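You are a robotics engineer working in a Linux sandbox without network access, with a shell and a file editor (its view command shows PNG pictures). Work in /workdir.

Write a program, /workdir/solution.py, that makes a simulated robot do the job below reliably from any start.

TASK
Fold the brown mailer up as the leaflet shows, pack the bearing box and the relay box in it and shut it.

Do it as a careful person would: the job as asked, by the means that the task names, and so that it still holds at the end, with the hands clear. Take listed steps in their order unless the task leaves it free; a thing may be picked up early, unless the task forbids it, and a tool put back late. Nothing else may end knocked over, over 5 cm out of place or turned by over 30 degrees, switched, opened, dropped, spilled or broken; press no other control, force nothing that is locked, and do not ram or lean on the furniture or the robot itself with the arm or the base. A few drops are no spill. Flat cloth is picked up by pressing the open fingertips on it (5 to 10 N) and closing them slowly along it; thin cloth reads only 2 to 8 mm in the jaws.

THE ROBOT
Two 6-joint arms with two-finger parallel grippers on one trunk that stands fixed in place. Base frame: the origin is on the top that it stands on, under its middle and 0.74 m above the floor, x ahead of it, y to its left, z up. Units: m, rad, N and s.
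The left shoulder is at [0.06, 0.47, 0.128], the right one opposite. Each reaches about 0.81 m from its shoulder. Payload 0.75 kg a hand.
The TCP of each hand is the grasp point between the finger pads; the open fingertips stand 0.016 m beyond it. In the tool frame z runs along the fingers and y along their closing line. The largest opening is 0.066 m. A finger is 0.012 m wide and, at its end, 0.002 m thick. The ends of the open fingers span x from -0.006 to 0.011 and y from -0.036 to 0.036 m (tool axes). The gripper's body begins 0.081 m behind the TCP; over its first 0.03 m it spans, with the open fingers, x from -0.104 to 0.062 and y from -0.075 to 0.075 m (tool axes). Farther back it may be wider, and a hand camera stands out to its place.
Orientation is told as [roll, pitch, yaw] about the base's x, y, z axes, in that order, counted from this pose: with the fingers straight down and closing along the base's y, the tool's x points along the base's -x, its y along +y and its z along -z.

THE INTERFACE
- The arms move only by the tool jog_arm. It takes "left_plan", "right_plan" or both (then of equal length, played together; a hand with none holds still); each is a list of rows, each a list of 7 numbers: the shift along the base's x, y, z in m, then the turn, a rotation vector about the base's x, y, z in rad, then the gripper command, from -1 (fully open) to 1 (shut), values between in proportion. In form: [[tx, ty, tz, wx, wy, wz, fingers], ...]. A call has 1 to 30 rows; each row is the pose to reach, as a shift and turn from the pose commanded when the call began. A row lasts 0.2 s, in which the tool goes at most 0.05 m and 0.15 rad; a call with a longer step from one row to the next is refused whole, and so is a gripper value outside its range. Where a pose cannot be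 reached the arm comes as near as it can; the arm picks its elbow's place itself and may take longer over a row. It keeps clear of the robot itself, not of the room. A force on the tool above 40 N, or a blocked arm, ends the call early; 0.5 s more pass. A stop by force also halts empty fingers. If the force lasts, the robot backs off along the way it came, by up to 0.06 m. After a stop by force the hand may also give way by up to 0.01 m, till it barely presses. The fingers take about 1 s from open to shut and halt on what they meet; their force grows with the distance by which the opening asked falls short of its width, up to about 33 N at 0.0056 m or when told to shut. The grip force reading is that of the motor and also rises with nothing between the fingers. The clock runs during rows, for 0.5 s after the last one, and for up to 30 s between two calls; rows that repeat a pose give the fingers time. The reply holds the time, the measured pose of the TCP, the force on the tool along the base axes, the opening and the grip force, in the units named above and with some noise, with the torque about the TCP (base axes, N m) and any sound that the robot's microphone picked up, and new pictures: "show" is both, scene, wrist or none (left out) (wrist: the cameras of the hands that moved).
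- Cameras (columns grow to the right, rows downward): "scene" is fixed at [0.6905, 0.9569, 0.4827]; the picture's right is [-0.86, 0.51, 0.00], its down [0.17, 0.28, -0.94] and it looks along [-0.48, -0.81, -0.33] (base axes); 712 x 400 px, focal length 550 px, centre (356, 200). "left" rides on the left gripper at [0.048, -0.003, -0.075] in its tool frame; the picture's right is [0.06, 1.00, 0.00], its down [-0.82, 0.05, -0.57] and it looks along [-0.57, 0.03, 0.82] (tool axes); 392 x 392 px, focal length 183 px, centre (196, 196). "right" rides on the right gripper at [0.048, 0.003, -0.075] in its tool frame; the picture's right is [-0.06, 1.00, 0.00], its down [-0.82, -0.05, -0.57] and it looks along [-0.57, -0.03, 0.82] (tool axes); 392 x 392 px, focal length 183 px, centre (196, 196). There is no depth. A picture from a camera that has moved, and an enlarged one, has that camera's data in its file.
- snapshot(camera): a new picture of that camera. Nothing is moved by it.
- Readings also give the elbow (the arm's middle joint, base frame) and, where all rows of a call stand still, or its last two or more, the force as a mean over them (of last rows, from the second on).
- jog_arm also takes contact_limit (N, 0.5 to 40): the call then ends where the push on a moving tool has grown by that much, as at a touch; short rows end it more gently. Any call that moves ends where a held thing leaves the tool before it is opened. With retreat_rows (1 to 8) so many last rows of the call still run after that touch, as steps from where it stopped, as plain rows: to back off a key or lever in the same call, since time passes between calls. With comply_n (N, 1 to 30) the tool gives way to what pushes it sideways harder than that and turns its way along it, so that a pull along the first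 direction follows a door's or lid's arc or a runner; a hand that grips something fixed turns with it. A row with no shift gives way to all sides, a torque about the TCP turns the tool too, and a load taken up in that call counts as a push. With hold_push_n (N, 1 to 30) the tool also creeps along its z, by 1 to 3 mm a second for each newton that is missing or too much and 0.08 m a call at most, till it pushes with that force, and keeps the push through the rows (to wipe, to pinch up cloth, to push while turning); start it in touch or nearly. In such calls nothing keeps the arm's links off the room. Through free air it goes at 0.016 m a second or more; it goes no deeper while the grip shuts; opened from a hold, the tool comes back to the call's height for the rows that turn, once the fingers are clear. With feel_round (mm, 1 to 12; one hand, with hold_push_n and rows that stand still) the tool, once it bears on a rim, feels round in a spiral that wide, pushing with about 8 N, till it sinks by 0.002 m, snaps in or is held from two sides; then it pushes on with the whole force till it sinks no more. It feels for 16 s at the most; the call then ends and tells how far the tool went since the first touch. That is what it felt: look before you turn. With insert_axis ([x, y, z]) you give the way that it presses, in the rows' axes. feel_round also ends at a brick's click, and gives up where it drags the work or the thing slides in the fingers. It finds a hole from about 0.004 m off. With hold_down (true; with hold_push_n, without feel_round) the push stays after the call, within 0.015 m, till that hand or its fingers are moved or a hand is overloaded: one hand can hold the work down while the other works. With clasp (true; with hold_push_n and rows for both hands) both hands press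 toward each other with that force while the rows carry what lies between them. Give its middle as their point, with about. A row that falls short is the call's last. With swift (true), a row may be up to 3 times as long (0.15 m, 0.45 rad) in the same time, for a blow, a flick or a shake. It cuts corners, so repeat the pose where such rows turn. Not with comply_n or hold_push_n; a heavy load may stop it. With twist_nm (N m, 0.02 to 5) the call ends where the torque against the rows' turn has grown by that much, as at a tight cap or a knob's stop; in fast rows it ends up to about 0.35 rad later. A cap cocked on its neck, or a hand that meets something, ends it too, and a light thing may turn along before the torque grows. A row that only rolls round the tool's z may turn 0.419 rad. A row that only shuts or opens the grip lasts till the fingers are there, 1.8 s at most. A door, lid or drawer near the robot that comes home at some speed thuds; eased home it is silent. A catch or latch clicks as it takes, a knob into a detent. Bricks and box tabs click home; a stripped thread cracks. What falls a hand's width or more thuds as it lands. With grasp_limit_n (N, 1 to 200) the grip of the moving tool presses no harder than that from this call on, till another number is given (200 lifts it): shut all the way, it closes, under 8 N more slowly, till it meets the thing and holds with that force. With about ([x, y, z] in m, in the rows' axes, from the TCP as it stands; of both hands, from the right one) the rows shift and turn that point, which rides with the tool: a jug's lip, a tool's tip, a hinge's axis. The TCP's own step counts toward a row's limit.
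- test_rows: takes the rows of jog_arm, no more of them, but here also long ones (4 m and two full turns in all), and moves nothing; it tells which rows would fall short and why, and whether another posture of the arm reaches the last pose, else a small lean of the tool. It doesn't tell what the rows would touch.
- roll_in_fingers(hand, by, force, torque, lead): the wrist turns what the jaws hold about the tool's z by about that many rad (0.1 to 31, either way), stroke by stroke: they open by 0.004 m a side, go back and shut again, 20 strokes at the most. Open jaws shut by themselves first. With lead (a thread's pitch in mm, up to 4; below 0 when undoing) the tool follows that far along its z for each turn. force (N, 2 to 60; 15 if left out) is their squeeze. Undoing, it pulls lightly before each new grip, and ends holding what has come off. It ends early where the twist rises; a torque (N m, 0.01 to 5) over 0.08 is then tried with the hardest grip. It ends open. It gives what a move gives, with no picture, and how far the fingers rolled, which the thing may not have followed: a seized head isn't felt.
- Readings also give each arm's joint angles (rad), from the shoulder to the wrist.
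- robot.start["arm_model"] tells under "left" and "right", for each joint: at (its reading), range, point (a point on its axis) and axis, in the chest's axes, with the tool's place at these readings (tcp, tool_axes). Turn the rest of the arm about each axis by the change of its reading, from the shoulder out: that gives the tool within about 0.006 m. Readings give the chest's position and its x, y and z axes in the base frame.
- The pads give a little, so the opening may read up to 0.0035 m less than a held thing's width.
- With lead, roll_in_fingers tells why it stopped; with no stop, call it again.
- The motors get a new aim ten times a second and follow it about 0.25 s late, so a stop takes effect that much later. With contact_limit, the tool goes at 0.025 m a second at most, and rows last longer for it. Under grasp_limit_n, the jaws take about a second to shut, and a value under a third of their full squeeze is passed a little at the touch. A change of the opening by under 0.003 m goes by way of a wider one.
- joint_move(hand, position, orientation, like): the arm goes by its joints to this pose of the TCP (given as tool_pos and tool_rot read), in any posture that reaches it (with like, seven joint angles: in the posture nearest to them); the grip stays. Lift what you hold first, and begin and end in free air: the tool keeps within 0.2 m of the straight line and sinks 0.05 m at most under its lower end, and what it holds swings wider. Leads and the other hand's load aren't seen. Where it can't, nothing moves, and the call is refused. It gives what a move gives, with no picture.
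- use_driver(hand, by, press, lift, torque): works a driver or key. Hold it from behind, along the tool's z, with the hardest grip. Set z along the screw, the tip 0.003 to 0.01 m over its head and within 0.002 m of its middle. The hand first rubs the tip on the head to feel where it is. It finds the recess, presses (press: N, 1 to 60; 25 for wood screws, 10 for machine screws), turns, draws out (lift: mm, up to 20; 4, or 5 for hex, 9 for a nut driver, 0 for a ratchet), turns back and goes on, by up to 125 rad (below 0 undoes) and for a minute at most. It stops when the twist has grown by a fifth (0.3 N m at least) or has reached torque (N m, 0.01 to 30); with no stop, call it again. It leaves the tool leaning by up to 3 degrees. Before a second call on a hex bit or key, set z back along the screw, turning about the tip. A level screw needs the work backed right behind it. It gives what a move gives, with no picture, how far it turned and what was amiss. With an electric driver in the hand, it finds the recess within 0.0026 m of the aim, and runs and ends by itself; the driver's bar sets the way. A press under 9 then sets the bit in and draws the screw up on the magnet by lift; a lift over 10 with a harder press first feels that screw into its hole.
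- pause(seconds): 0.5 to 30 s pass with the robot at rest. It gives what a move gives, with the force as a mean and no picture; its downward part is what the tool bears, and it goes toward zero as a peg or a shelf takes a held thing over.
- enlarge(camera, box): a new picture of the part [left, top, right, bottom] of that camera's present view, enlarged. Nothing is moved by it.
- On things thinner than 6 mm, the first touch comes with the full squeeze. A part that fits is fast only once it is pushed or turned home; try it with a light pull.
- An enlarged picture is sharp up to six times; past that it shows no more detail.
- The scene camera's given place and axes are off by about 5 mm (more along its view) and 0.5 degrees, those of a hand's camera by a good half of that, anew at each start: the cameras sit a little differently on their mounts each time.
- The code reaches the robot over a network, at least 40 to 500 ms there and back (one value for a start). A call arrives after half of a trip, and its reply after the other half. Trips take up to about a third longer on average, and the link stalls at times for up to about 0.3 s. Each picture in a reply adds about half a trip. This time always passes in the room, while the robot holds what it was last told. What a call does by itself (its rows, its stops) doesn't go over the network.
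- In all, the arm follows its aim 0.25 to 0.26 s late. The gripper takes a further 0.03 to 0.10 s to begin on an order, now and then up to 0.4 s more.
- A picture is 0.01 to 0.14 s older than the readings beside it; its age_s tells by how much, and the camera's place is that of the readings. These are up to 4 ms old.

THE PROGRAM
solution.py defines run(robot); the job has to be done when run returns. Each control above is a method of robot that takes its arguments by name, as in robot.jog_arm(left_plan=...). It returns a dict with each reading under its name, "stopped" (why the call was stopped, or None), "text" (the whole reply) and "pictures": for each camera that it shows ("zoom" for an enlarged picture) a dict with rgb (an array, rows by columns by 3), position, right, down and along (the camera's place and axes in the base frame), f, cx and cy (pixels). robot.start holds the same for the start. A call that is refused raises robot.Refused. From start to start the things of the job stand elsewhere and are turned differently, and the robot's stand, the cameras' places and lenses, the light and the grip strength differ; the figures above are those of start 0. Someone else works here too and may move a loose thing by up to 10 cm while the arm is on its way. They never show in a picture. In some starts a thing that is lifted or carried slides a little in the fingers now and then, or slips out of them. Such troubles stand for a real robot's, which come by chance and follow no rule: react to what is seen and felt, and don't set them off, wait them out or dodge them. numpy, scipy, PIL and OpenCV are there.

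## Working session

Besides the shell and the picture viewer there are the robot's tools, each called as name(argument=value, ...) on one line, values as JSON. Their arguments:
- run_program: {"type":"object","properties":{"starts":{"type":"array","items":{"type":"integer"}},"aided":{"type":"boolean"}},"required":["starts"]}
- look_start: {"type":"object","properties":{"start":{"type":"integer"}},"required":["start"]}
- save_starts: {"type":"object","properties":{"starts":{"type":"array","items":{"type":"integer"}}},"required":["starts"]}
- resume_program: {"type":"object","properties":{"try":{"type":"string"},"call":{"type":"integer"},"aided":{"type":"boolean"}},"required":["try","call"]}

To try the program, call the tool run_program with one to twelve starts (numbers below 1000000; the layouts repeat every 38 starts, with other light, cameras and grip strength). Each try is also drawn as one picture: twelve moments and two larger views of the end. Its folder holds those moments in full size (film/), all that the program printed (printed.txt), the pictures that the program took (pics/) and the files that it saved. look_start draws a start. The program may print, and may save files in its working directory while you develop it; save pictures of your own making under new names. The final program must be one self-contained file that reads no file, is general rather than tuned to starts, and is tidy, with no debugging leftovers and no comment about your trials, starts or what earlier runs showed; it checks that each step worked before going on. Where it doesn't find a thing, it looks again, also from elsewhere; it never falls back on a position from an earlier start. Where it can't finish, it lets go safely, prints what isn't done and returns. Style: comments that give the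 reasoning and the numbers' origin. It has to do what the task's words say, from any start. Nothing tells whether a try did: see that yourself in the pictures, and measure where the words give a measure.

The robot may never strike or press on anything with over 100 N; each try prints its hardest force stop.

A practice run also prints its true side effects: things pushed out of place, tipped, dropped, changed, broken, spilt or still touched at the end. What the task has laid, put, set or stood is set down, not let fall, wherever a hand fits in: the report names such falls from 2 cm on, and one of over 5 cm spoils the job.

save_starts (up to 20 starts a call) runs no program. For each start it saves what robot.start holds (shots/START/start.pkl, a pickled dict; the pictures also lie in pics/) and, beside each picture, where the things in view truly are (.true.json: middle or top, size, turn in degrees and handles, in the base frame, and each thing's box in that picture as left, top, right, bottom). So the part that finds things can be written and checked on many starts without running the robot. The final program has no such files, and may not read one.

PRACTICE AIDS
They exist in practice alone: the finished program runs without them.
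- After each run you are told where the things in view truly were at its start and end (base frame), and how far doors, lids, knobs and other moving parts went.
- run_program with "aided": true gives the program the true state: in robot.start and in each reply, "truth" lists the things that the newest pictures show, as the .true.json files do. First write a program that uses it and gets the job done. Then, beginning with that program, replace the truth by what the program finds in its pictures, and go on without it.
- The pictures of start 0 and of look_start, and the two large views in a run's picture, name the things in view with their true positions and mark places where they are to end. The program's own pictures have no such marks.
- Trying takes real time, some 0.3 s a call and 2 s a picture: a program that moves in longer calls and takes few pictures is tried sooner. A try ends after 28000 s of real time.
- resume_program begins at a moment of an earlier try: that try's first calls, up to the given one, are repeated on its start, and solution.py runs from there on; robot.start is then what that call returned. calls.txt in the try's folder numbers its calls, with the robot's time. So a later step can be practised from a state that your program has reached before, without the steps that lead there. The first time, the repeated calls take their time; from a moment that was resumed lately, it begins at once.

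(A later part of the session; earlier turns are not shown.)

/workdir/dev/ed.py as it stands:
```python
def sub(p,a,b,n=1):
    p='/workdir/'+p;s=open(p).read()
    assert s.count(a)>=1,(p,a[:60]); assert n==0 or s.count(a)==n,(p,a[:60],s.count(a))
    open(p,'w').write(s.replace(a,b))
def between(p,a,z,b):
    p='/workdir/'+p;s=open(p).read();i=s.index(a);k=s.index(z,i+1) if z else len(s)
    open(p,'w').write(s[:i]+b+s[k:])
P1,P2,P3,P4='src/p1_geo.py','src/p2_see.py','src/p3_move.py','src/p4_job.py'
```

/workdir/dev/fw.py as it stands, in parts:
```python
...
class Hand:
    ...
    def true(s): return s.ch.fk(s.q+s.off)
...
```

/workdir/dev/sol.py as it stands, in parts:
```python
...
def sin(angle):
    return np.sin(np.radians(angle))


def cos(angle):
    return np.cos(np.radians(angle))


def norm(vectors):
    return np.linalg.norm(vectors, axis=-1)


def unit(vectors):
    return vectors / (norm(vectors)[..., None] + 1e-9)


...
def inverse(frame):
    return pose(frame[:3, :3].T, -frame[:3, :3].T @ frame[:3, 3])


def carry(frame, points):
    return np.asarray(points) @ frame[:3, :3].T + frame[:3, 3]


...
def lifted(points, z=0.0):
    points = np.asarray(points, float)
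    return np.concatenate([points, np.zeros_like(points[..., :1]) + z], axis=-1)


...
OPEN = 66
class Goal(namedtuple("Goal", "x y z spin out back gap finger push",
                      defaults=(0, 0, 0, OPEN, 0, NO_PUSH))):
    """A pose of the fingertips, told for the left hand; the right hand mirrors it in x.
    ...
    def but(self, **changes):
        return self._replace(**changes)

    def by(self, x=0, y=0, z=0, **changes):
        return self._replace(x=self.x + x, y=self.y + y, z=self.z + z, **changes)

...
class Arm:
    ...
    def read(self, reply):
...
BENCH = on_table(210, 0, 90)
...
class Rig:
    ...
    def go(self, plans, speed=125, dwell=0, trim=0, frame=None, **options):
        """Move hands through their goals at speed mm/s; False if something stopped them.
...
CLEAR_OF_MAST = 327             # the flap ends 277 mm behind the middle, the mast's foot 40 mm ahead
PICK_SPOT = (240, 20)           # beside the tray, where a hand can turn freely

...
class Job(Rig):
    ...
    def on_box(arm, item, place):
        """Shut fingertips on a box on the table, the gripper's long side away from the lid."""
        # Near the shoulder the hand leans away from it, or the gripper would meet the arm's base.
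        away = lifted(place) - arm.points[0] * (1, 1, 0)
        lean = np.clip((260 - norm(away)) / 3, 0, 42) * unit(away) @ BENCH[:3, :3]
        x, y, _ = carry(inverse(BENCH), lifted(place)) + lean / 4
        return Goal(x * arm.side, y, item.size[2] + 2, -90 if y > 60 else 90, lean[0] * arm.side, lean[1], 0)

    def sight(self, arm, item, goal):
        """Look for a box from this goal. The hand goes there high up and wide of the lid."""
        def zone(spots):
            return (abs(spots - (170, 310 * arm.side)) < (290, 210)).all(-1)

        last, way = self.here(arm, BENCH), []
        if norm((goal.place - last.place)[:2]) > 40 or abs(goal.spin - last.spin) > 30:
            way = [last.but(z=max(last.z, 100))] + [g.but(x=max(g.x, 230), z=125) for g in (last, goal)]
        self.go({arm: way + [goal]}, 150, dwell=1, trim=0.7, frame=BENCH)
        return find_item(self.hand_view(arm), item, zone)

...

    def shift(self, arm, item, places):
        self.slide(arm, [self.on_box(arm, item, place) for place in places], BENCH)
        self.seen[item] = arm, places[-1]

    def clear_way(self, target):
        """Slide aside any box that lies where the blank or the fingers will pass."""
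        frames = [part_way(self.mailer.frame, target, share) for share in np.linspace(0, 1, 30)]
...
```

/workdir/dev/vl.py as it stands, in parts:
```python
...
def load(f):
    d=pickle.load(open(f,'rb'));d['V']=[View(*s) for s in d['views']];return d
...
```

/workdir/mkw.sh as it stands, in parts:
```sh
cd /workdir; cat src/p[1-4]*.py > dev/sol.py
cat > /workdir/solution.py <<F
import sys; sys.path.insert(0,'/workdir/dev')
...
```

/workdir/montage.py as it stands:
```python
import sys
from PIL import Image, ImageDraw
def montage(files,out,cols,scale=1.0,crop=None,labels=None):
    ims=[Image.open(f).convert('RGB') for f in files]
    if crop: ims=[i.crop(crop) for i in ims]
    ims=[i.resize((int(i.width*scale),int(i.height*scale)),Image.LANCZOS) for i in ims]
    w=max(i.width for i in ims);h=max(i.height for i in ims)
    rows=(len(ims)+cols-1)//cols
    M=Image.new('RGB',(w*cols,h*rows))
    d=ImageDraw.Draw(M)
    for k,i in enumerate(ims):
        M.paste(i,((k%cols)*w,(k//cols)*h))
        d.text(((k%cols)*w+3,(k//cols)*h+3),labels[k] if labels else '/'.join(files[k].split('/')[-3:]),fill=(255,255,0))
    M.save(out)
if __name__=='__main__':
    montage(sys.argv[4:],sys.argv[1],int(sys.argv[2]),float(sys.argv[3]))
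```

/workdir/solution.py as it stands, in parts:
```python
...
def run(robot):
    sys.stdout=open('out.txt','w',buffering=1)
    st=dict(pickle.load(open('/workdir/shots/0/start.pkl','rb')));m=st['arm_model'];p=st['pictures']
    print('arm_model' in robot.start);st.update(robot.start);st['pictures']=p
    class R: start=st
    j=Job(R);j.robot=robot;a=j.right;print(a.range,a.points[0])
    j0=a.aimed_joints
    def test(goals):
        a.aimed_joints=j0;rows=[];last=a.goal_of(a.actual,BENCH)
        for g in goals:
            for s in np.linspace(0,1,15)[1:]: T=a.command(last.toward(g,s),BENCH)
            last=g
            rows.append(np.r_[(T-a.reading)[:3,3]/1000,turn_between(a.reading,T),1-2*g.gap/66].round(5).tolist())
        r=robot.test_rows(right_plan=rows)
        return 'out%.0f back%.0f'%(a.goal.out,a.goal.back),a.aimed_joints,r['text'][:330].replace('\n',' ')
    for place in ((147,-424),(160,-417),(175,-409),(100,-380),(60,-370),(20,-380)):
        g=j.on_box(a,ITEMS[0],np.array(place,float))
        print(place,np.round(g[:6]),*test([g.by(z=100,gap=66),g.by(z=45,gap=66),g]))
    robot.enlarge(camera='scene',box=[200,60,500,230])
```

View /tmp/m.png

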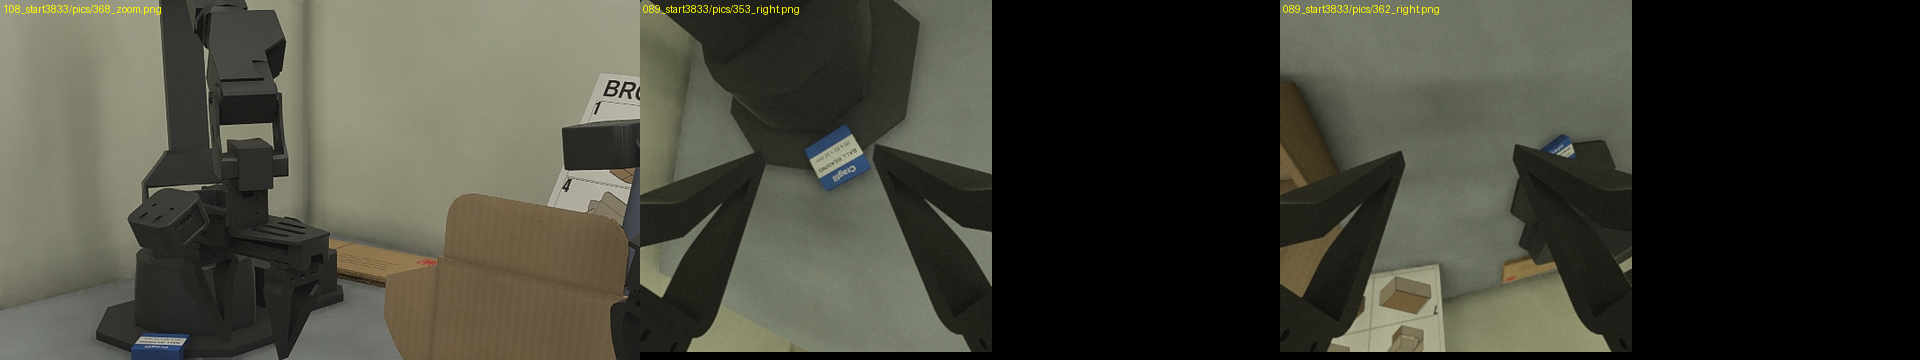

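```bash
cd /workdir && python3 - <<'E'
s=open('solution.py').read()
i=s.index("    for place in")
s=s[:i]+'''    for d in (80,95):
      for b in (-20,10,30,60,90,120,150):
        o='d%d b%d '%(d,b)
        for lean in (42,50,57):
          o+=' L%d:'%lean
          for spin in (-135,-90,-45,0,45,90,135):
            u=np.array([cos(b),sin(b),0]);l=lean*u@BENCH[:3,:3]
            x,y,_=carry(inverse(BENCH),a.points[0]+u*(d+12))
            g=Goal(-x,y,18,spin,-l[0],l[1],0)
            t=test([Goal(230,0,125,(90+spin)/2),Goal(230,0,125,spin),g.by(z=45,gap=66),g.by(z=-4)])[2]
            o+='+' if 'every row' in t else 'B' if 'body' in t else 'j' if 'joint' in t else '?'
        print(o)
'''
open('solution.py','w').write(s)
E
```

```text
(no output)
```

resume_program(try="089_start3833", call=316)

```text
start 3833: the program ran to its end; ended at 681 s after 294 calls; force stops 0; side effects: none; picture: runs/109_start3833/film.png
truly, at the start (base frame, m): brown mailer middle [0.223, -0.076, 0.002], turned 105.0 degrees; bearing box middle [0.219, -0.383, 0.008], turned -54.0 degrees; brown mailer inside top [0.219, -0.077, 0.003], turned 105.0 degrees; relay box middle [0.092, 0.198, 0.009], turned 95.0 degrees; brown mailer right front ear middle [0.273, 0.055, 0.002], turned to -0.0 degrees (shut 90.0, open 0.0); brown mailer front wall middle [0.303, -0.054, 0.002], turned to 0.0 degrees (shut 90.0, open 0.0); brown mailer right outer wall middle [0.191, 0.043, 0.002], turned to -0.0 degrees (shut 90.0, open 0.0); brown mailer right wall top middle [0.183, 0.075, 0.002], turned to 0.0 degrees (shut 90.0, open 0.0); brown mailer right inner wall middle [0.174, 0.106, 0.002], turned to 0.0 degrees (shut 90.0, open 0.0); brown mailer left inner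 wall middle [0.272, -0.257, 0.002], turned to 0.0 degrees (shut 90.0, open 0.0); brown mailer left front ear middle [0.332, -0.164, 0.002], turned to -0.0 degrees (shut 90.0, open 0.0); brown mailer right back ear middle [0.114, 0.013, 0.002], turned to 0.0 degrees (shut 90.0, open 0.0); brown mailer back wall middle [0.142, -0.097, 0.002], turned to -0.0 degrees (shut 90.0, open 0.0); brown mailer left wall top middle [0.263, -0.226, 0.002], turned to 0.0 degrees (shut 90.0, open 0.0); brown mailer left outer wall middle [0.255, -0.194, 0.002], turned to -0.0 degrees (shut 90.0, open 0.0); brown mailer left back ear middle [0.173, -0.207, 0.002], turned to 0.0 degrees (shut 90.0, open 0.0)
truly, at the end (base frame, m): brown mailer middle [0.21, -0.001, 0.002], turned 90.0 degrees; bearing box middle [0.147, -0.424, 0.008], turned -53.0 degrees; brown mailer inside top [0.206, -0.001, 0.003], turned 90.0 degrees; relay box middle [0.092, 0.198, 0.009], turned 95.0 degrees; brown mailer right lid wing middle [0.145, 0.103, 0.113], turned to 0.7 degrees (shut 90.0, open 0.0); brown mailer right wall top middle [0.21, 0.09, 0.061], turned to 88.9 degrees (shut 90.0, open 0.0); brown mailer right outer wall middle [0.21, 0.093, 0.031], turned to 89.5 degrees (shut 90.0, open 0.0); brown mailer right front ear middle [0.243, 0.089, 0.031], turned to 89.4 degrees (shut 90.0, open 0.0); brown mailer left lid wing middle [0.145, -0.104, 0.113], turned to 0.6 degrees (shut 90.0, open 0.0); brown mailer left wall top middle [0.21, -0.091, 0.061], turned to 87.9 degrees (shut 90.0, open 0.0); brown mailer left outer wall middle [0.21, -0.094, 0.031], turned to 89.5 degrees (shut 90.0, open 0.0); brown mailer left back ear middle [0.177, -0.091, 0.032], turned to 89.4 degrees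 (shut 90.0, open 0.0); brown mailer left inner wall middle [0.21, -0.087, 0.032], turned to 91.4 degrees (shut 90.0, open 0.0); brown mailer left front ear middle [0.242, -0.091, 0.031], turned to 89.4 degrees (shut 90.0, open 0.0); brown mailer lid middle [0.145, -0.001, 0.112], turned to 0.4 degrees (shut 90.0, open 0.0); brown mailer tuck flap middle [0.137, -0.001, 0.19], turned to -0.0 degrees (shut 90.0, open 0.0)
truly, parts that move: brown mailer right front ear turns from 90 (shut) to 0 (open) degrees: -0 at the start, -0 to 89.4 on the way, 89.4 at the end; brown mailer front wall turns from 90 (shut) to 0 (open) degrees: 0 at the start, 0 to 0 on the way, 0 at the end; brown mailer right outer wall turns from 90 (shut) to 0 (open) degrees: -0 at the start, -0 to 89.5 on the way, 89.5 at the end; brown mailer right wall top turns from 90 (shut) to 0 (open) degrees: 0 at the start, 0 to 88.9 on the way, 88.9 at the end; brown mailer right inner wall turns from 90 (shut) to 0 (open) degrees: 0 at the start, 0 to 0 on the way, 0 at the end; brown mailer left inner wall turns from 90 (shut) to 0 (open) degrees: 0 at the start, 0 to 91.4 on the way, 91.4 at the end; brown mailer left front ear turns from 90 (shut) to 0 (open) degrees: -0 at the start, -0 to 89.4 on the way, 89.4 at the end; brown mailer right back ear turns from 90 (shut) to 0 (open) degrees: 0 at the start, 0 to 0 on the way, 0 at the end
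```

```bash
cd /workdir && cat runs/109_start3833/out.txt; python3 - <<'E'
import json,glob,numpy as np
P=[]
for s in range(38):
    seen={}
    for f in glob.glob('/workdir/shots/%d/pics/*.true.json'%s):
        T=json.load(open(f));T=T if isinstance(T,list) else T.get('things',T)
        for t in T:
            if t['name'] in('bearing box','relay box'): seen[t['name']]=t.get('centre') or t.get('middle')
    for c in seen.values():
        x,y=c[0]*1e3-60,470-abs(c[1])*1e3;P.append((round(np.hypot(x,y)),round(np.degrees(np.arctan2(y,x))),s))
print(len(P),sorted(P)[:22])
E
```

```text
True
[[-3.05  3.05]
 [-1.82  1.22]
 [ 0.03  3.11]
 [-3.05  3.05]
 [-1.83  2.2 ]
 [-3.05  3.05]] [  60.  -470.1   80.1]
d80 b-20  L42:jjBBBBB L50:jjBBBBB L57:jjBBBBB
d80 b10  L42:jjBBBBB L50:jjBBBBB L57:jjBBBBB
d80 b30  L42:jjBBBBB L50:jjBBBBB L57:jjBBBBB
d80 b60  L42:jjBBBBB L50:jjBBBBB L57:jjBBBBB
d80 b90  L42:jjBBBBB L50:jjBBBBB L57:jjBBBBB
d80 b120  L42:jjBBBBB L50:jjBBBBB L57:jjBBBBB
d80 b150  L42:jjBBBBB L50:jjBBBBB L57:jjBBBBB
d95 b-20  L42:jjBBBBB L50:jjBBBBB L57:jjBBBBB
d95 b10  L42:jjBBBBB L50:jjBBBBB L57:jjBBBBB
d95 b30  L42:jjBBBBB L50:jjBBBBB L57:jjBBBBB
d95 b60  L42:jjBBBBB L50:jjBBBBB L57:jjBBBBB
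d95 b90  L42:jjBBBBB L50:jjBBBBB L57:jjBBBBB
d95 b120  L42:jjBBBBB L50:jjBBBBB L57:jjBBBBB
d95 b150  L42:jjBBBBB L50:jjBBBBB L57:jjBBBBB
40 [(126, 68, 3), (146, 53, 10), (152, 111, 18), (153, 77, 16), (161, 90, 0), (168, 32, 11), (179, 76, 7), (190, 78, 0), (193, 82, 3), (203, 82, 7), (208, 79, 13), (215, 72, 1), (215, 108, 9), (216, 56, 4), (217, 98, 2), (220, 102, 6), (221, 78, 9), (229, 84, 12), (240, 93, 19), (244, 62, 1), (252, 96, 19), (255, 98, 8)]
```

```bash
cd /workdir && python3 - <<'E'
s=open('solution.py').read()
i=s.index("    for d in")
s=s[:i]+'''    def ok(r,b,lean,spin,z,gap):
        u=np.array([cos(b),sin(b),0]);l=lean*u@BENCH[:3,:3]
        x,y,_=carry(inverse(BENCH),a.points[0]+u*r)
        g=Goal(-x,y,z,spin,-l[0],l[1],gap)
        x,y,_=carry(inverse(BENCH),a.points[0]+u*170)
        return 'every row' in test([g.but(x=-x,y=y,z=100),g])[2]
    def rmin(*k):
        lo,hi=80,144
        for _ in range(5):
            m=(lo+hi)/2
            if ok(m,*k): hi=m
            else: lo=m
        return int(hi)
    for b in (0,30,60):
        print('b',b,[(lean,spin,z,gap,rmin(b,lean,spin,z,gap)) for lean,spin,z,gap in((42,90,16,0),(42,90,48,0),(42,90,63,66),(52,90,16,0),(42,0,16,0),(52,0,16,0))])
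    j.go({a:[Goal(230,0,125,90),Goal(230,0,125,0),Goal(230,0,125,-90)]},frame=BENCH);j0=a.aimed_joints
    for b in (0,30,60,90,120,150):
        print('b',b,[(lean,spin,z,gap,rmin(b,lean,spin,z,gap)) for lean,spin,z,gap in((42,-90,16,0),(42,-90,48,0),(42,-90,63,66),(52,-90,16,0),(42,0,16,0))])
'''
open('solution.py','w').write(s)
E
```

```text
(no output)
```

resume_program(try="089_start3833", call=316)

```text
start 3833: the program ran to its end; ended at 669 s after 242 calls; force stops 0; side effects: none; picture: runs/110_start3833/film.png
truly, at the start (base frame, m): brown mailer middle [0.223, -0.076, 0.002], turned 105.0 degrees; bearing box middle [0.219, -0.383, 0.008], turned -54.0 degrees; brown mailer inside top [0.219, -0.077, 0.003], turned 105.0 degrees; relay box middle [0.092, 0.198, 0.009], turned 95.0 degrees; brown mailer right front ear middle [0.273, 0.055, 0.002], turned to -0.0 degrees (shut 90.0, open 0.0); brown mailer front wall middle [0.303, -0.054, 0.002], turned to 0.0 degrees (shut 90.0, open 0.0); brown mailer right outer wall middle [0.191, 0.043, 0.002], turned to -0.0 degrees (shut 90.0, open 0.0); brown mailer right wall top middle [0.183, 0.075, 0.002], turned to 0.0 degrees (shut 90.0, open 0.0); brown mailer right inner wall middle [0.174, 0.106, 0.002], turned to 0.0 degrees (shut 90.0, open 0.0); brown mailer left inner wall middle [0.272, -0.257, 0.002], turned to 0.0 degrees (shut 90.0, open 0.0); brown mailer left front ear middle [0.332, -0.164, 0.002], turned to -0.0 degrees (shut 90.0, open 0.0); brown mailer right back ear middle [0.114, 0.013, 0.002], turned to 0.0 degrees (shut 90.0, open 0.0); brown mailer back wall middle [0.142, -0.097, 0.002], turned to -0.0 degrees (shut 90.0, open 0.0); brown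 mailer left wall top middle [0.263, -0.226, 0.002], turned to 0.0 degrees (shut 90.0, open 0.0); brown mailer left outer wall middle [0.255, -0.194, 0.002], turned to -0.0 degrees (shut 90.0, open 0.0); brown mailer left back ear middle [0.173, -0.207, 0.002], turned to 0.0 degrees (shut 90.0, open 0.0)
truly, at the end (base frame, m): brown mailer middle [0.21, -0.001, 0.002], turned 90.0 degrees; bearing box middle [0.147, -0.424, 0.008], turned -53.0 degrees; brown mailer inside top [0.206, -0.001, 0.003], turned 90.0 degrees; relay box middle [0.092, 0.198, 0.009], turned 95.0 degrees; brown mailer right lid wing middle [0.145, 0.103, 0.113], turned to 0.7 degrees (shut 90.0, open 0.0); brown mailer right wall top middle [0.21, 0.09, 0.061], turned to 88.9 degrees (shut 90.0, open 0.0); brown mailer right outer wall middle [0.21, 0.093, 0.031], turned to 89.5 degrees (shut 90.0, open 0.0); brown mailer right front ear middle [0.243, 0.089, 0.031], turned to 89.4 degrees (shut 90.0, open 0.0); brown mailer left lid wing middle [0.145, -0.104, 0.113], turned to 0.6 degrees (shut 90.0, open 0.0); brown mailer left wall top middle [0.21, -0.091, 0.061], turned to 87.9 degrees (shut 90.0, open 0.0); brown mailer left outer wall middle [0.21, -0.094, 0.031], turned to 89.5 degrees (shut 90.0, open 0.0); brown mailer left back ear middle [0.177, -0.091, 0.032], turned to 89.4 degrees (shut 90.0, open 0.0); brown mailer left inner wall middle [0.21, -0.087, 0.032], turned to 91.4 degrees (shut 90.0, open 0.0); brown mailer left front ear middle [0.242, -0.091, 0.031], turned to 89.4 degrees (shut 90.0, open 0.0); brown mailer lid middle [0.145, -0.001, 0.112], turned to 0.4 degrees (shut 90.0, open 0.0); brown mailer tuck flap middle [0.137, -0.001, 0.19], turned to -0.0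 degrees (shut 90.0, open 0.0)
truly, parts that move: brown mailer right front ear turns from 90 (shut) to 0 (open) degrees: -0 at the start, -0 to 89.4 on the way, 89.4 at the end; brown mailer front wall turns from 90 (shut) to 0 (open) degrees: 0 at the start, 0 to 0 on the way, 0 at the end; brown mailer right outer wall turns from 90 (shut) to 0 (open) degrees: -0 at the start, -0 to 89.5 on the way, 89.5 at the end; brown mailer right wall top turns from 90 (shut) to 0 (open) degrees: 0 at the start, 0 to 88.9 on the way, 88.9 at the end; brown mailer right inner wall turns from 90 (shut) to 0 (open) degrees: 0 at the start, 0 to 0 on the way, 0 at the end; brown mailer left inner wall turns from 90 (shut) to 0 (open) degrees: 0 at the start, 0 to 91.4 on the way, 91.4 at the end; brown mailer left front ear turns from 90 (shut) to 0 (open) degrees: -0 at the start, -0 to 89.4 on the way, 89.4 at the end; brown mailer right back ear turns from 90 (shut) to 0 (open) degrees: 0 at the start, 0 to 0 on the way, 0 at the end
```

```bash
cd /workdir && tail -n 9 runs/110_start3833/out.txt
```

```text
b 0 [(42, 90, 16, 0, 112), (42, 90, 48, 0, 114), (42, 90, 63, 66, 114), (52, 90, 16, 0, 110), (42, 0, 16, 0, 132), (52, 0, 16, 0, 128)]
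b 30 [(42, 90, 16, 0, 124), (42, 90, 48, 0, 124), (42, 90, 63, 66, 116), (52, 90, 16, 0, 118), (42, 0, 16, 0, 140), (52, 0, 16, 0, 136)]
b 60 [(42, 90, 16, 0, 136), (42, 90, 48, 0, 134), (42, 90, 63, 66, 84), (52, 90, 16, 0, 130), (42, 0, 16, 0, 114), (52, 0, 16, 0, 112)]
b 0 [(42, -90, 16, 0, 116), (42, -90, 48, 0, 118), (42, -90, 63, 66, 118), (52, -90, 16, 0, 116), (42, 0, 16, 0, 136)]
b 30 [(42, -90, 16, 0, 126), (42, -90, 48, 0, 124), (42, -90, 63, 66, 124), (52, -90, 16, 0, 122), (42, 0, 16, 0, 144)]
b 60 [(42, -90, 16, 0, 140), (42, -90, 48, 0, 140), (42, -90, 63, 66, 106), (52, -90, 16, 0, 134), (42, 0, 16, 0, 122)]
b 90 [(42, -90, 16, 0, 140), (42, -90, 48, 0, 140), (42, -90, 63, 66, 94), (52, -90, 16, 0, 134), (42, 0, 16, 0, 112)]
b 120 [(42, -90, 16, 0, 140), (42, -90, 48, 0, 138), (42, -90, 63, 66, 132), (52, -90, 16, 0, 134), (42, 0, 16, 0, 134)]
b 150 [(42, -90, 16, 0, 144), (42, -90, 48, 0, 144), (42, -90, 63, 66, 144), (52, -90, 16, 0, 144), (42, 0, 16, 0, 142)]
```

```bash
cd /workdir && python3 - <<'E'
import sys; sys.path.insert(0,'dev')
from ed import *
between(P4,"        # Near the shoulder the hand leans","    def sight(",'''        mirror = (arm.side, 1, 1)
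        away = lifted(place - arm.points[0, :2]) @ BENCH[:3, :3] * mirror
        # Near the shoulder the hand leans away from it, or the gripper would meet the arm's base.
        lean = np.clip((260 - norm(away)) / 3, 0, 42)
        off_middle = max(lean / 4, KEEP_OUT - norm(away))
        x, y, _ = carry(inverse(BENCH), lifted(place)) * mirror + off_middle * unit(away)
        spin = -90 if y > 60 else 90
        if norm(away) < KEEP_OUT + OPEN / 2:    # only jaws that close along the base's rim fit here
            spin = np.degrees(np.arctan2(-away[1], -away[0]))
        return Goal(x, y, item.size[2] + 2, spin, *(lean * unit(away))[:2], 0)

''')
sub(P4,'''    def shift(self, arm, item, places):
''','''    def shift(self, arm, item, places):
        """Slide a box along places; one that lies at the arm's base is only drawn away from it."""
        away = places[0] - arm.points[0, :2]
        if norm(away) < KEEP_OUT + OPEN / 2:
            places = [places[0], arm.points[0, :2] + 175 * unit(away)]
''')
sub(P4,"PICK_SPOT = (240","KEEP_OUT = 116                  # the robot lets no fingertip nearer to a shoulder's axis\nPICK_SPOT = (240")
E
cat src/p[1-4]*.py > solution.py; awk 'length>110' solution.py; python3 -m pyflakes solution.py 2>&1 | head
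```

```text
python3.13: No module named pyflakes
```

run_program(starts=[3833,3803,3824])

```text
start 3833: the program ran to its end; ended at 863 s after 424 calls; force stops 0; side effects: none; picture: runs/111_start3833/film.png
truly, at the start (base frame, m): brown mailer middle [0.223, -0.076, 0.002], turned 105.0 degrees; bearing box middle [0.219, -0.383, 0.008], turned -54.0 degrees; brown mailer inside top [0.219, -0.077, 0.003], turned 105.0 degrees; relay box middle [0.092, 0.198, 0.009], turned 95.0 degrees; brown mailer right front ear middle [0.273, 0.055, 0.002], turned to -0.0 degrees (shut 90.0, open 0.0); brown mailer front wall middle [0.303, -0.054, 0.002], turned to 0.0 degrees (shut 90.0, open 0.0); brown mailer right outer wall middle [0.191, 0.043, 0.002], turned to -0.0 degrees (shut 90.0, open 0.0); brown mailer right wall top middle [0.183, 0.075, 0.002], turned to 0.0 degrees (shut 90.0, open 0.0); brown mailer right inner wall middle [0.174, 0.106, 0.002], turned to 0.0 degrees (shut 90.0, open 0.0); brown mailer left inner wall middle [0.272, -0.257, 0.002], turned to 0.0 degrees (shut 90.0, open 0.0); brown mailer left front ear middle [0.332, -0.164, 0.002], turned to -0.0 degrees (shut 90.0, open 0.0); brown mailer right back ear middle [0.114, 0.013, 0.002], turned to 0.0 degrees (shut 90.0, open 0.0); brown mailer back wall middle [0.142, -0.097, 0.002], turned to -0.0 degrees (shut 90.0, open 0.0); brown mailer left wall top middle [0.263, -0.226, 0.002], turned to 0.0 degrees (shut 90.0, open 0.0); brown mailer left outer wall middle [0.255, -0.194, 0.002], turned to -0.0 degrees (shut 90.0, open 0.0); brown mailer left back ear middle [0.173, -0.207, 0.002], turned to 0.0 degrees (shut 90.0, open 0.0)
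truly, at the end (base frame, m): brown mailer middle [0.223, -0.009, 0.002], turned 84.0 degrees; brown mailer left wall top middle [0.213, -0.099, 0.06], turned to 93.0 degrees (shut 90.0, open 0.0); brown mailer right wall top middle [0.233, 0.08, 0.061], turned to 88.7 degrees (shut 90.0, open 0.0); brown mailer left outer wall middle [0.212, -0.102, 0.031], turned to 89.5 degrees (shut 90.0, open 0.0); brown mailer left lid wing middle [0.211, -0.089, 0.037], turned to 94.8 degrees (shut 90.0, open 0.0); brown mailer left inner wall middle [0.213, -0.095, 0.031], turned to 86.3 degrees (shut 90.0, open 0.0); brown mailer right outer wall middle [0.233, 0.084, 0.031], turned to 89.5 degrees (shut 90.0, open 0.0); brown mailer right lid wing middle [0.229, 0.071, 0.037], turned to 94.8 degrees (shut 90.0, open 0.0); brown mailer right inner wall middle [0.233, 0.076, 0.032], turned to 90.6 degrees (shut 90.0, open 0.0); brown mailer lid middle [0.221, -0.009, 0.059], turned to 92.8 degrees (shut 90.0, open 0.0); brown mailer tuck flap middle [0.273, -0.015, 0.031], turned to 86.6 degrees (shut 90.0, open 0.0); brown mailer front wall middle [0.276, -0.015, 0.031], turned to 91.3 degrees (shut 90.0, open 0.0); brown mailer back wall middle [0.169, -0.003, 0.031], turned to 89.3 degrees (shut 90.0, open 0.0)
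truly, parts that move: brown mailer right front ear turns from 90 (shut) to 0 (open) degrees: -0 at the start, -33 to 158.1 on the way, 89.5 at the end; brown mailer front wall turns from 90 (shut) to 0 (open) degrees: 0 at the start, 0 to 149.6 on the way, 91.3 at the end; brown mailer right outer wall turns from 90 (shut) to 0 (open) degrees: -0 at the start, -0.5 to 90.6 on the way, 89.5 at the end; brown mailer right wall top turns from 90 (shut) to 0 (open) degrees: 0 at the start, 0 to 98.1 on the way, 88.7 at the end; brown mailer right inner wall turns from 90 (shut) to 0 (open) degrees: 0 at the start, 0 to 109.5 on the way, 90.6 at the end; brown mailer left inner wall turns from 90 (shut) to 0 (open) degrees: 0 at the start, 0 to 110.2 on the way, 86.3 at the end; brown mailer left front ear turns from 90 (shut) to 0 (open) degrees: -0 at the start, -33 to 158.3 on the way, 89.5 at the end; brown mailer right back ear turns from 90 (shut) to 0 (open) degrees: 0 at the start, 0 to 170.6 on the way, 89.5 at the end
The mailer is folded, packed and shut.

start 3803: the program ran to its end; ended at 842 s after 428 calls; force stops 0; side effects: none; picture: runs/111_start3803/film.png
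truly, at the start (base frame, m): brown mailer middle [0.159, 0.022, 0.002], turned 65.0 degrees; bearing box middle [0.108, -0.353, 0.008], turned 156.0 degrees; brown mailer inside top [0.156, 0.024, 0.003], turned 65.0 degrees; relay box middle [0.088, 0.279, 0.009], turned -35.0 degrees; brown mailer right front ear middle [0.282, 0.091, 0.002], turned to -0.0 degrees (shut 90.0, open 0.0); brown mailer left front ear middle [0.186, -0.115, 0.002], turned to -0.0 degrees (shut 90.0, open 0.0); brown mailer front wall middle [0.235, -0.013, 0.002], turned to 0.0 degrees (shut 90.0, open 0.0); brown mailer right wall top middle [0.225, 0.164, 0.002], turned to 0.0 degrees (shut 90.0, open 0.0); brown mailer right inner wall middle [0.239, 0.193, 0.002], turned to 0.0 degrees (shut 90.0, open 0.0); brown mailer right outer wall middle [0.211, 0.134, 0.002], turned to -0.0 degrees (shut 90.0, open 0.0); brown mailer left outer wall middle [0.107, -0.089, 0.002], turned to -0.0 degrees (shut 90.0, open 0.0); brown mailer left wall top middle [0.094, -0.119, 0.002], turned to 0.0 degrees (shut 90.0, open 0.0); brown mailer left inner wall middle [0.08, -0.148, 0.002], turned to 0.0 degrees (shut 90.0, open 0.0); brown mailer right back ear middle [0.133, 0.16, 0.002], turned to 0.0 degrees (shut 90.0, open 0.0); brown mailer left back ear middle [0.037, -0.046, 0.002], turned to 0.0 degrees (shut 90.0, open 0.0); brown mailer back wall middle [0.084, 0.058, 0.002], turned to -0.0 degrees (shut 90.0, open 0.0)
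truly, at the end (base frame, m): brown mailer middle [0.215, -0.006, 0.002], turned 85.0 degrees; brown mailer left wall top middle [0.208, -0.096, 0.061], turned to 88.7 degrees (shut 90.0, open 0.0); brown mailer right wall top middle [0.223, 0.084, 0.06], turned to 91.3 degrees (shut 90.0, open 0.0); brown mailer left outer wall middle [0.208, -0.099, 0.031], turned to 89.5 degrees (shut 90.0, open 0.0); brown mailer left lid wing middle [0.206, -0.085, 0.037], turned to 94.6 degrees (shut 90.0, open 0.0); brown mailer left inner wall middle [0.208, -0.092, 0.032], turned to 90.6 degrees (shut 90.0, open 0.0); brown mailer right outer wall middle [0.223, 0.088, 0.031], turned to 89.5 degrees (shut 90.0, open 0.0); brown mailer right lid wing middle [0.219, 0.075, 0.037], turned to 94.4 degrees (shut 90.0, open 0.0); brown mailer right inner wall middle [0.223, 0.08, 0.031], turned to 88.0 degrees (shut 90.0, open 0.0); brown mailer lid middle [0.213, -0.005, 0.059], turned to 92.7 degrees (shut 90.0, open 0.0); brown mailer tuck flap middle [0.266, -0.01, 0.031], turned to 86.7 degrees (shut 90.0, open 0.0); brown mailer front wall middle [0.269, -0.01, 0.031], turned to 91.2 degrees (shut 90.0, open 0.0); brown mailer back wall middle [0.161, -0.001, 0.031], turned to 89.3 degrees (shut 90.0, open 0.0)
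truly, parts that move: brown mailer right front ear turns from 90 (shut) to 0 (open) degrees: -0 at the start, -33.8 to 156.2 on the way, 89.5 at the end; brown mailer left front ear turns from 90 (shut) to 0 (open) degrees: -0 at the start, -33.8 to 158 on the way, 89.5 at the end; brown mailer front wall turns from 90 (shut) to 0 (open) degrees: 0 at the start, 0 to 149.8 on the way, 91.2 at the end; brown mailer right wall top turns from 90 (shut) to 0 (open) degrees: 0 at the start, 0 to 98.2 on the way, 91.3 at the end; brown mailer right inner wall turns from 90 (shut) to 0 (open) degrees: 0 at the start, 0 to 108.6 on the way, 88 at the end; brown mailer right outer wall turns from 90 (shut) to 0 (open) degrees: -0 at the start, -0.2 to 90.5 on the way, 89.5 at the end; brown mailer left outer wall turns from 90 (shut) to 0 (open) degrees: -0 at the start, -0.2 to 90.6 on the way, 89.5 at the end; brown mailer left wall top turns from 90 (shut) to 0 (open) degrees: 0 at the start, 0 to 95.4 on the way, 88.7 at the end
The mailer is folded, packed and shut.

start 3824: the program ran to its end; ended at 1019 s after 457 calls; force stops 0; side effects: none; picture: runs/111_start3824/film.png
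truly, at the start (base frame, m): brown mailer middle [0.215, 0.056, 0.002], turned 81.0 degrees; bearing box middle [0.029, -0.282, 0.008], turned -16.0 degrees; brown mailer inside top [0.211, 0.057, 0.003], turned 81.0 degrees; relay box middle [0.172, 0.332, 0.009], turned 53.0 degrees; brown mailer left front ear middle [0.278, -0.069, 0.002], turned to -0.0 degrees (shut 90.0, open 0.0); brown mailer front wall middle [0.297, 0.043, 0.002], turned to 0.0 degrees (shut 90.0, open 0.0); brown mailer right inner wall middle [0.245, 0.242, 0.002], turned to 0.0 degrees (shut 90.0, open 0.0); brown mailer right wall top middle [0.24, 0.21, 0.002], turned to 0.0 degrees (shut 90.0, open 0.0); brown mailer right front ear middle [0.314, 0.156, 0.002], turned to -0.0 degrees (shut 90.0, open 0.0); brown mailer left outer wall middle [0.196, -0.065, 0.002], turned to -0.0 degrees (shut 90.0, open 0.0); brown mailer right outer wall middle [0.235, 0.178, 0.002], turned to -0.0 degrees (shut 90.0, open 0.0); brown mailer left wall top middle [0.191, -0.098, 0.002], turned to 0.0 degrees (shut 90.0, open 0.0); brown mailer left inner wall middle [0.186, -0.129, 0.002], turned to 0.0 degrees (shut 90.0, open 0.0); brown mailer right back ear middle [0.152, 0.181, 0.002], turned to 0.0 degrees (shut 90.0, open 0.0); brown mailer left back ear middle [0.116, -0.043, 0.002], turned to 0.0 degrees (shut 90.0, open 0.0); brown mailer back wall middle [0.133, 0.07, 0.002], turned to -0.0 degrees (shut 90.0, open 0.0)
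truly, at the end (base frame, m): brown mailer middle [0.211, -0.004, 0.002], turned 86.0 degrees; brown mailer left wall top middle [0.205, -0.094, 0.06], turned to 92.9 degrees (shut 90.0, open 0.0); brown mailer right wall top middle [0.217, 0.086, 0.061], turned to 88.2 degrees (shut 90.0, open 0.0); brown mailer left outer wall middle [0.205, -0.098, 0.031], turned to 89.5 degrees (shut 90.0, open 0.0); brown mailer left lid wing middle [0.204, -0.084, 0.037], turned to 95.3 degrees (shut 90.0, open 0.0); brown mailer left inner wall middle [0.206, -0.091, 0.031], turned to 86.4 degrees (shut 90.0, open 0.0); brown mailer right outer wall middle [0.217, 0.089, 0.031], turned to 89.5 degrees (shut 90.0, open 0.0); brown mailer right lid wing middle [0.214, 0.076, 0.037], turned to 95.3 degrees (shut 90.0, open 0.0); brown mailer right inner wall middle [0.217, 0.082, 0.032], turned to 91.1 degrees (shut 90.0, open 0.0); brown mailer lid middle [0.209, -0.004, 0.059], turned to 92.8 degrees (shut 90.0, open 0.0); brown mailer tuck flap middle [0.261, -0.008, 0.031], turned to 86.7 degrees (shut 90.0, open 0.0); brown mailer front wall middle [0.264, -0.008, 0.031], turned to 91.2 degrees (shut 90.0, open 0.0); brown mailer back wall middle [0.157, -0.001, 0.031], turned to 89.3 degrees (shut 90.0, open 0.0); leaflet middle [-0.195, 0.062, 0.133], turned 83.0 degrees
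truly, parts that move: brown mailer left front ear turns from 90 (shut) to 0 (open) degrees: -0 at the start, -30.5 to 157.7 on the way, 89.5 at the end; brown mailer front wall turns from 90 (shut) to 0 (open) degrees: 0 at the start, 0 to 149.1 on the way, 91.2 at the end; brown mailer right inner wall turns from 90 (shut) to 0 (open) degrees: 0 at the start, 0 to 110.3 on the way, 91.1 at the end; brown mailer right wall top turns from 90 (shut) to 0 (open) degrees: 0 at the start, 0 to 97 on the way, 88.2 at the end; brown mailer right front ear turns from 90 (shut) to 0 (open) degrees: -0 at the start, -30.5 to 158.6 on the way, 89.5 at the end; brown mailer left outer wall turns from 90 (shut) to 0 (open) degrees: -0 at the start, -0.2 to 90.5 on the way, 89.5 at the end; brown mailer right outer wall turns from 90 (shut) to 0 (open) degrees: -0 at the start, -0.2 to 90.6 on the way, 89.5 at the end; brown mailer left wall top turns from 90 (shut) to 0 (open) degrees: 0 at the start, 0 to 94.3 on the way, 92.9 at the end
The mailer is folded, packed and shut.
```

```bash
cd /workdir && cp solution.py dev/sol_111.py && cat src/p[1-4]*.py | diff - solution.py && wc solution.py && ls runs | tail -8 && cat dev/inside.py
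```

```text
 1774 10871 89038 solution.py
106_start3818
107_start3833
108_start3833
109_start3833
110_start3833
111_start3803
111_start3824
111_start3833
"""For each try: the last hand-camera picture that shows both a blue and a yellow patch."""
import sys,glob,cv2,numpy as np
sys.path.insert(0,'/workdir')
from montage import montage
out=[]
for d in sorted(glob.glob('/workdir/runs/%s_start*'%sys.argv[1])):
    fs=sorted(glob.glob(d+'/pics/*_left.png')+glob.glob(d+'/pics/*_right.png'))
    fs=fs[int(len(fs)*.55):]
    best=[]
    for f in fs:
        h=cv2.cvtColor(cv2.imread(f),cv2.COLOR_BGR2HSV)
        b=((h[...,0]>100)&(h[...,0]<125)&(h[...,1]>110)&(h[...,2]>40))
        y=((h[...,0]>21)&(h[...,0]<35)&(h[...,1]>150)&(h[...,2]>110))
        best.append((min(b.sum(),y.sum()),f))
    ok=[f for s,f in best if s>60]
    out.append(ok[-1] if ok else max(best)[1])
montage(out,'/tmp/inside.png',4,1.0)
print(out)
```

```bash
cd /workdir && python3 dev/inside.py 111; for d in runs/111_*; do echo $d; cat $d/printed.txt | tail -5; wc -l $d/calls.txt; done
```

```text
['/workdir/runs/111_start3803/pics/441_left.png', '/workdir/runs/111_start3824/pics/472_left.png', '/workdir/runs/111_start3833/pics/436_left.png']
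runs/111_start3803
The mailer is folded, packed and shut.
428 runs/111_start3803/calls.txt
runs/111_start3824
The mailer is folded, packed and shut.
457 runs/111_start3824/calls.txt
runs/111_start3833
The mailer is folded, packed and shut.
424 runs/111_start3833/calls.txt
```

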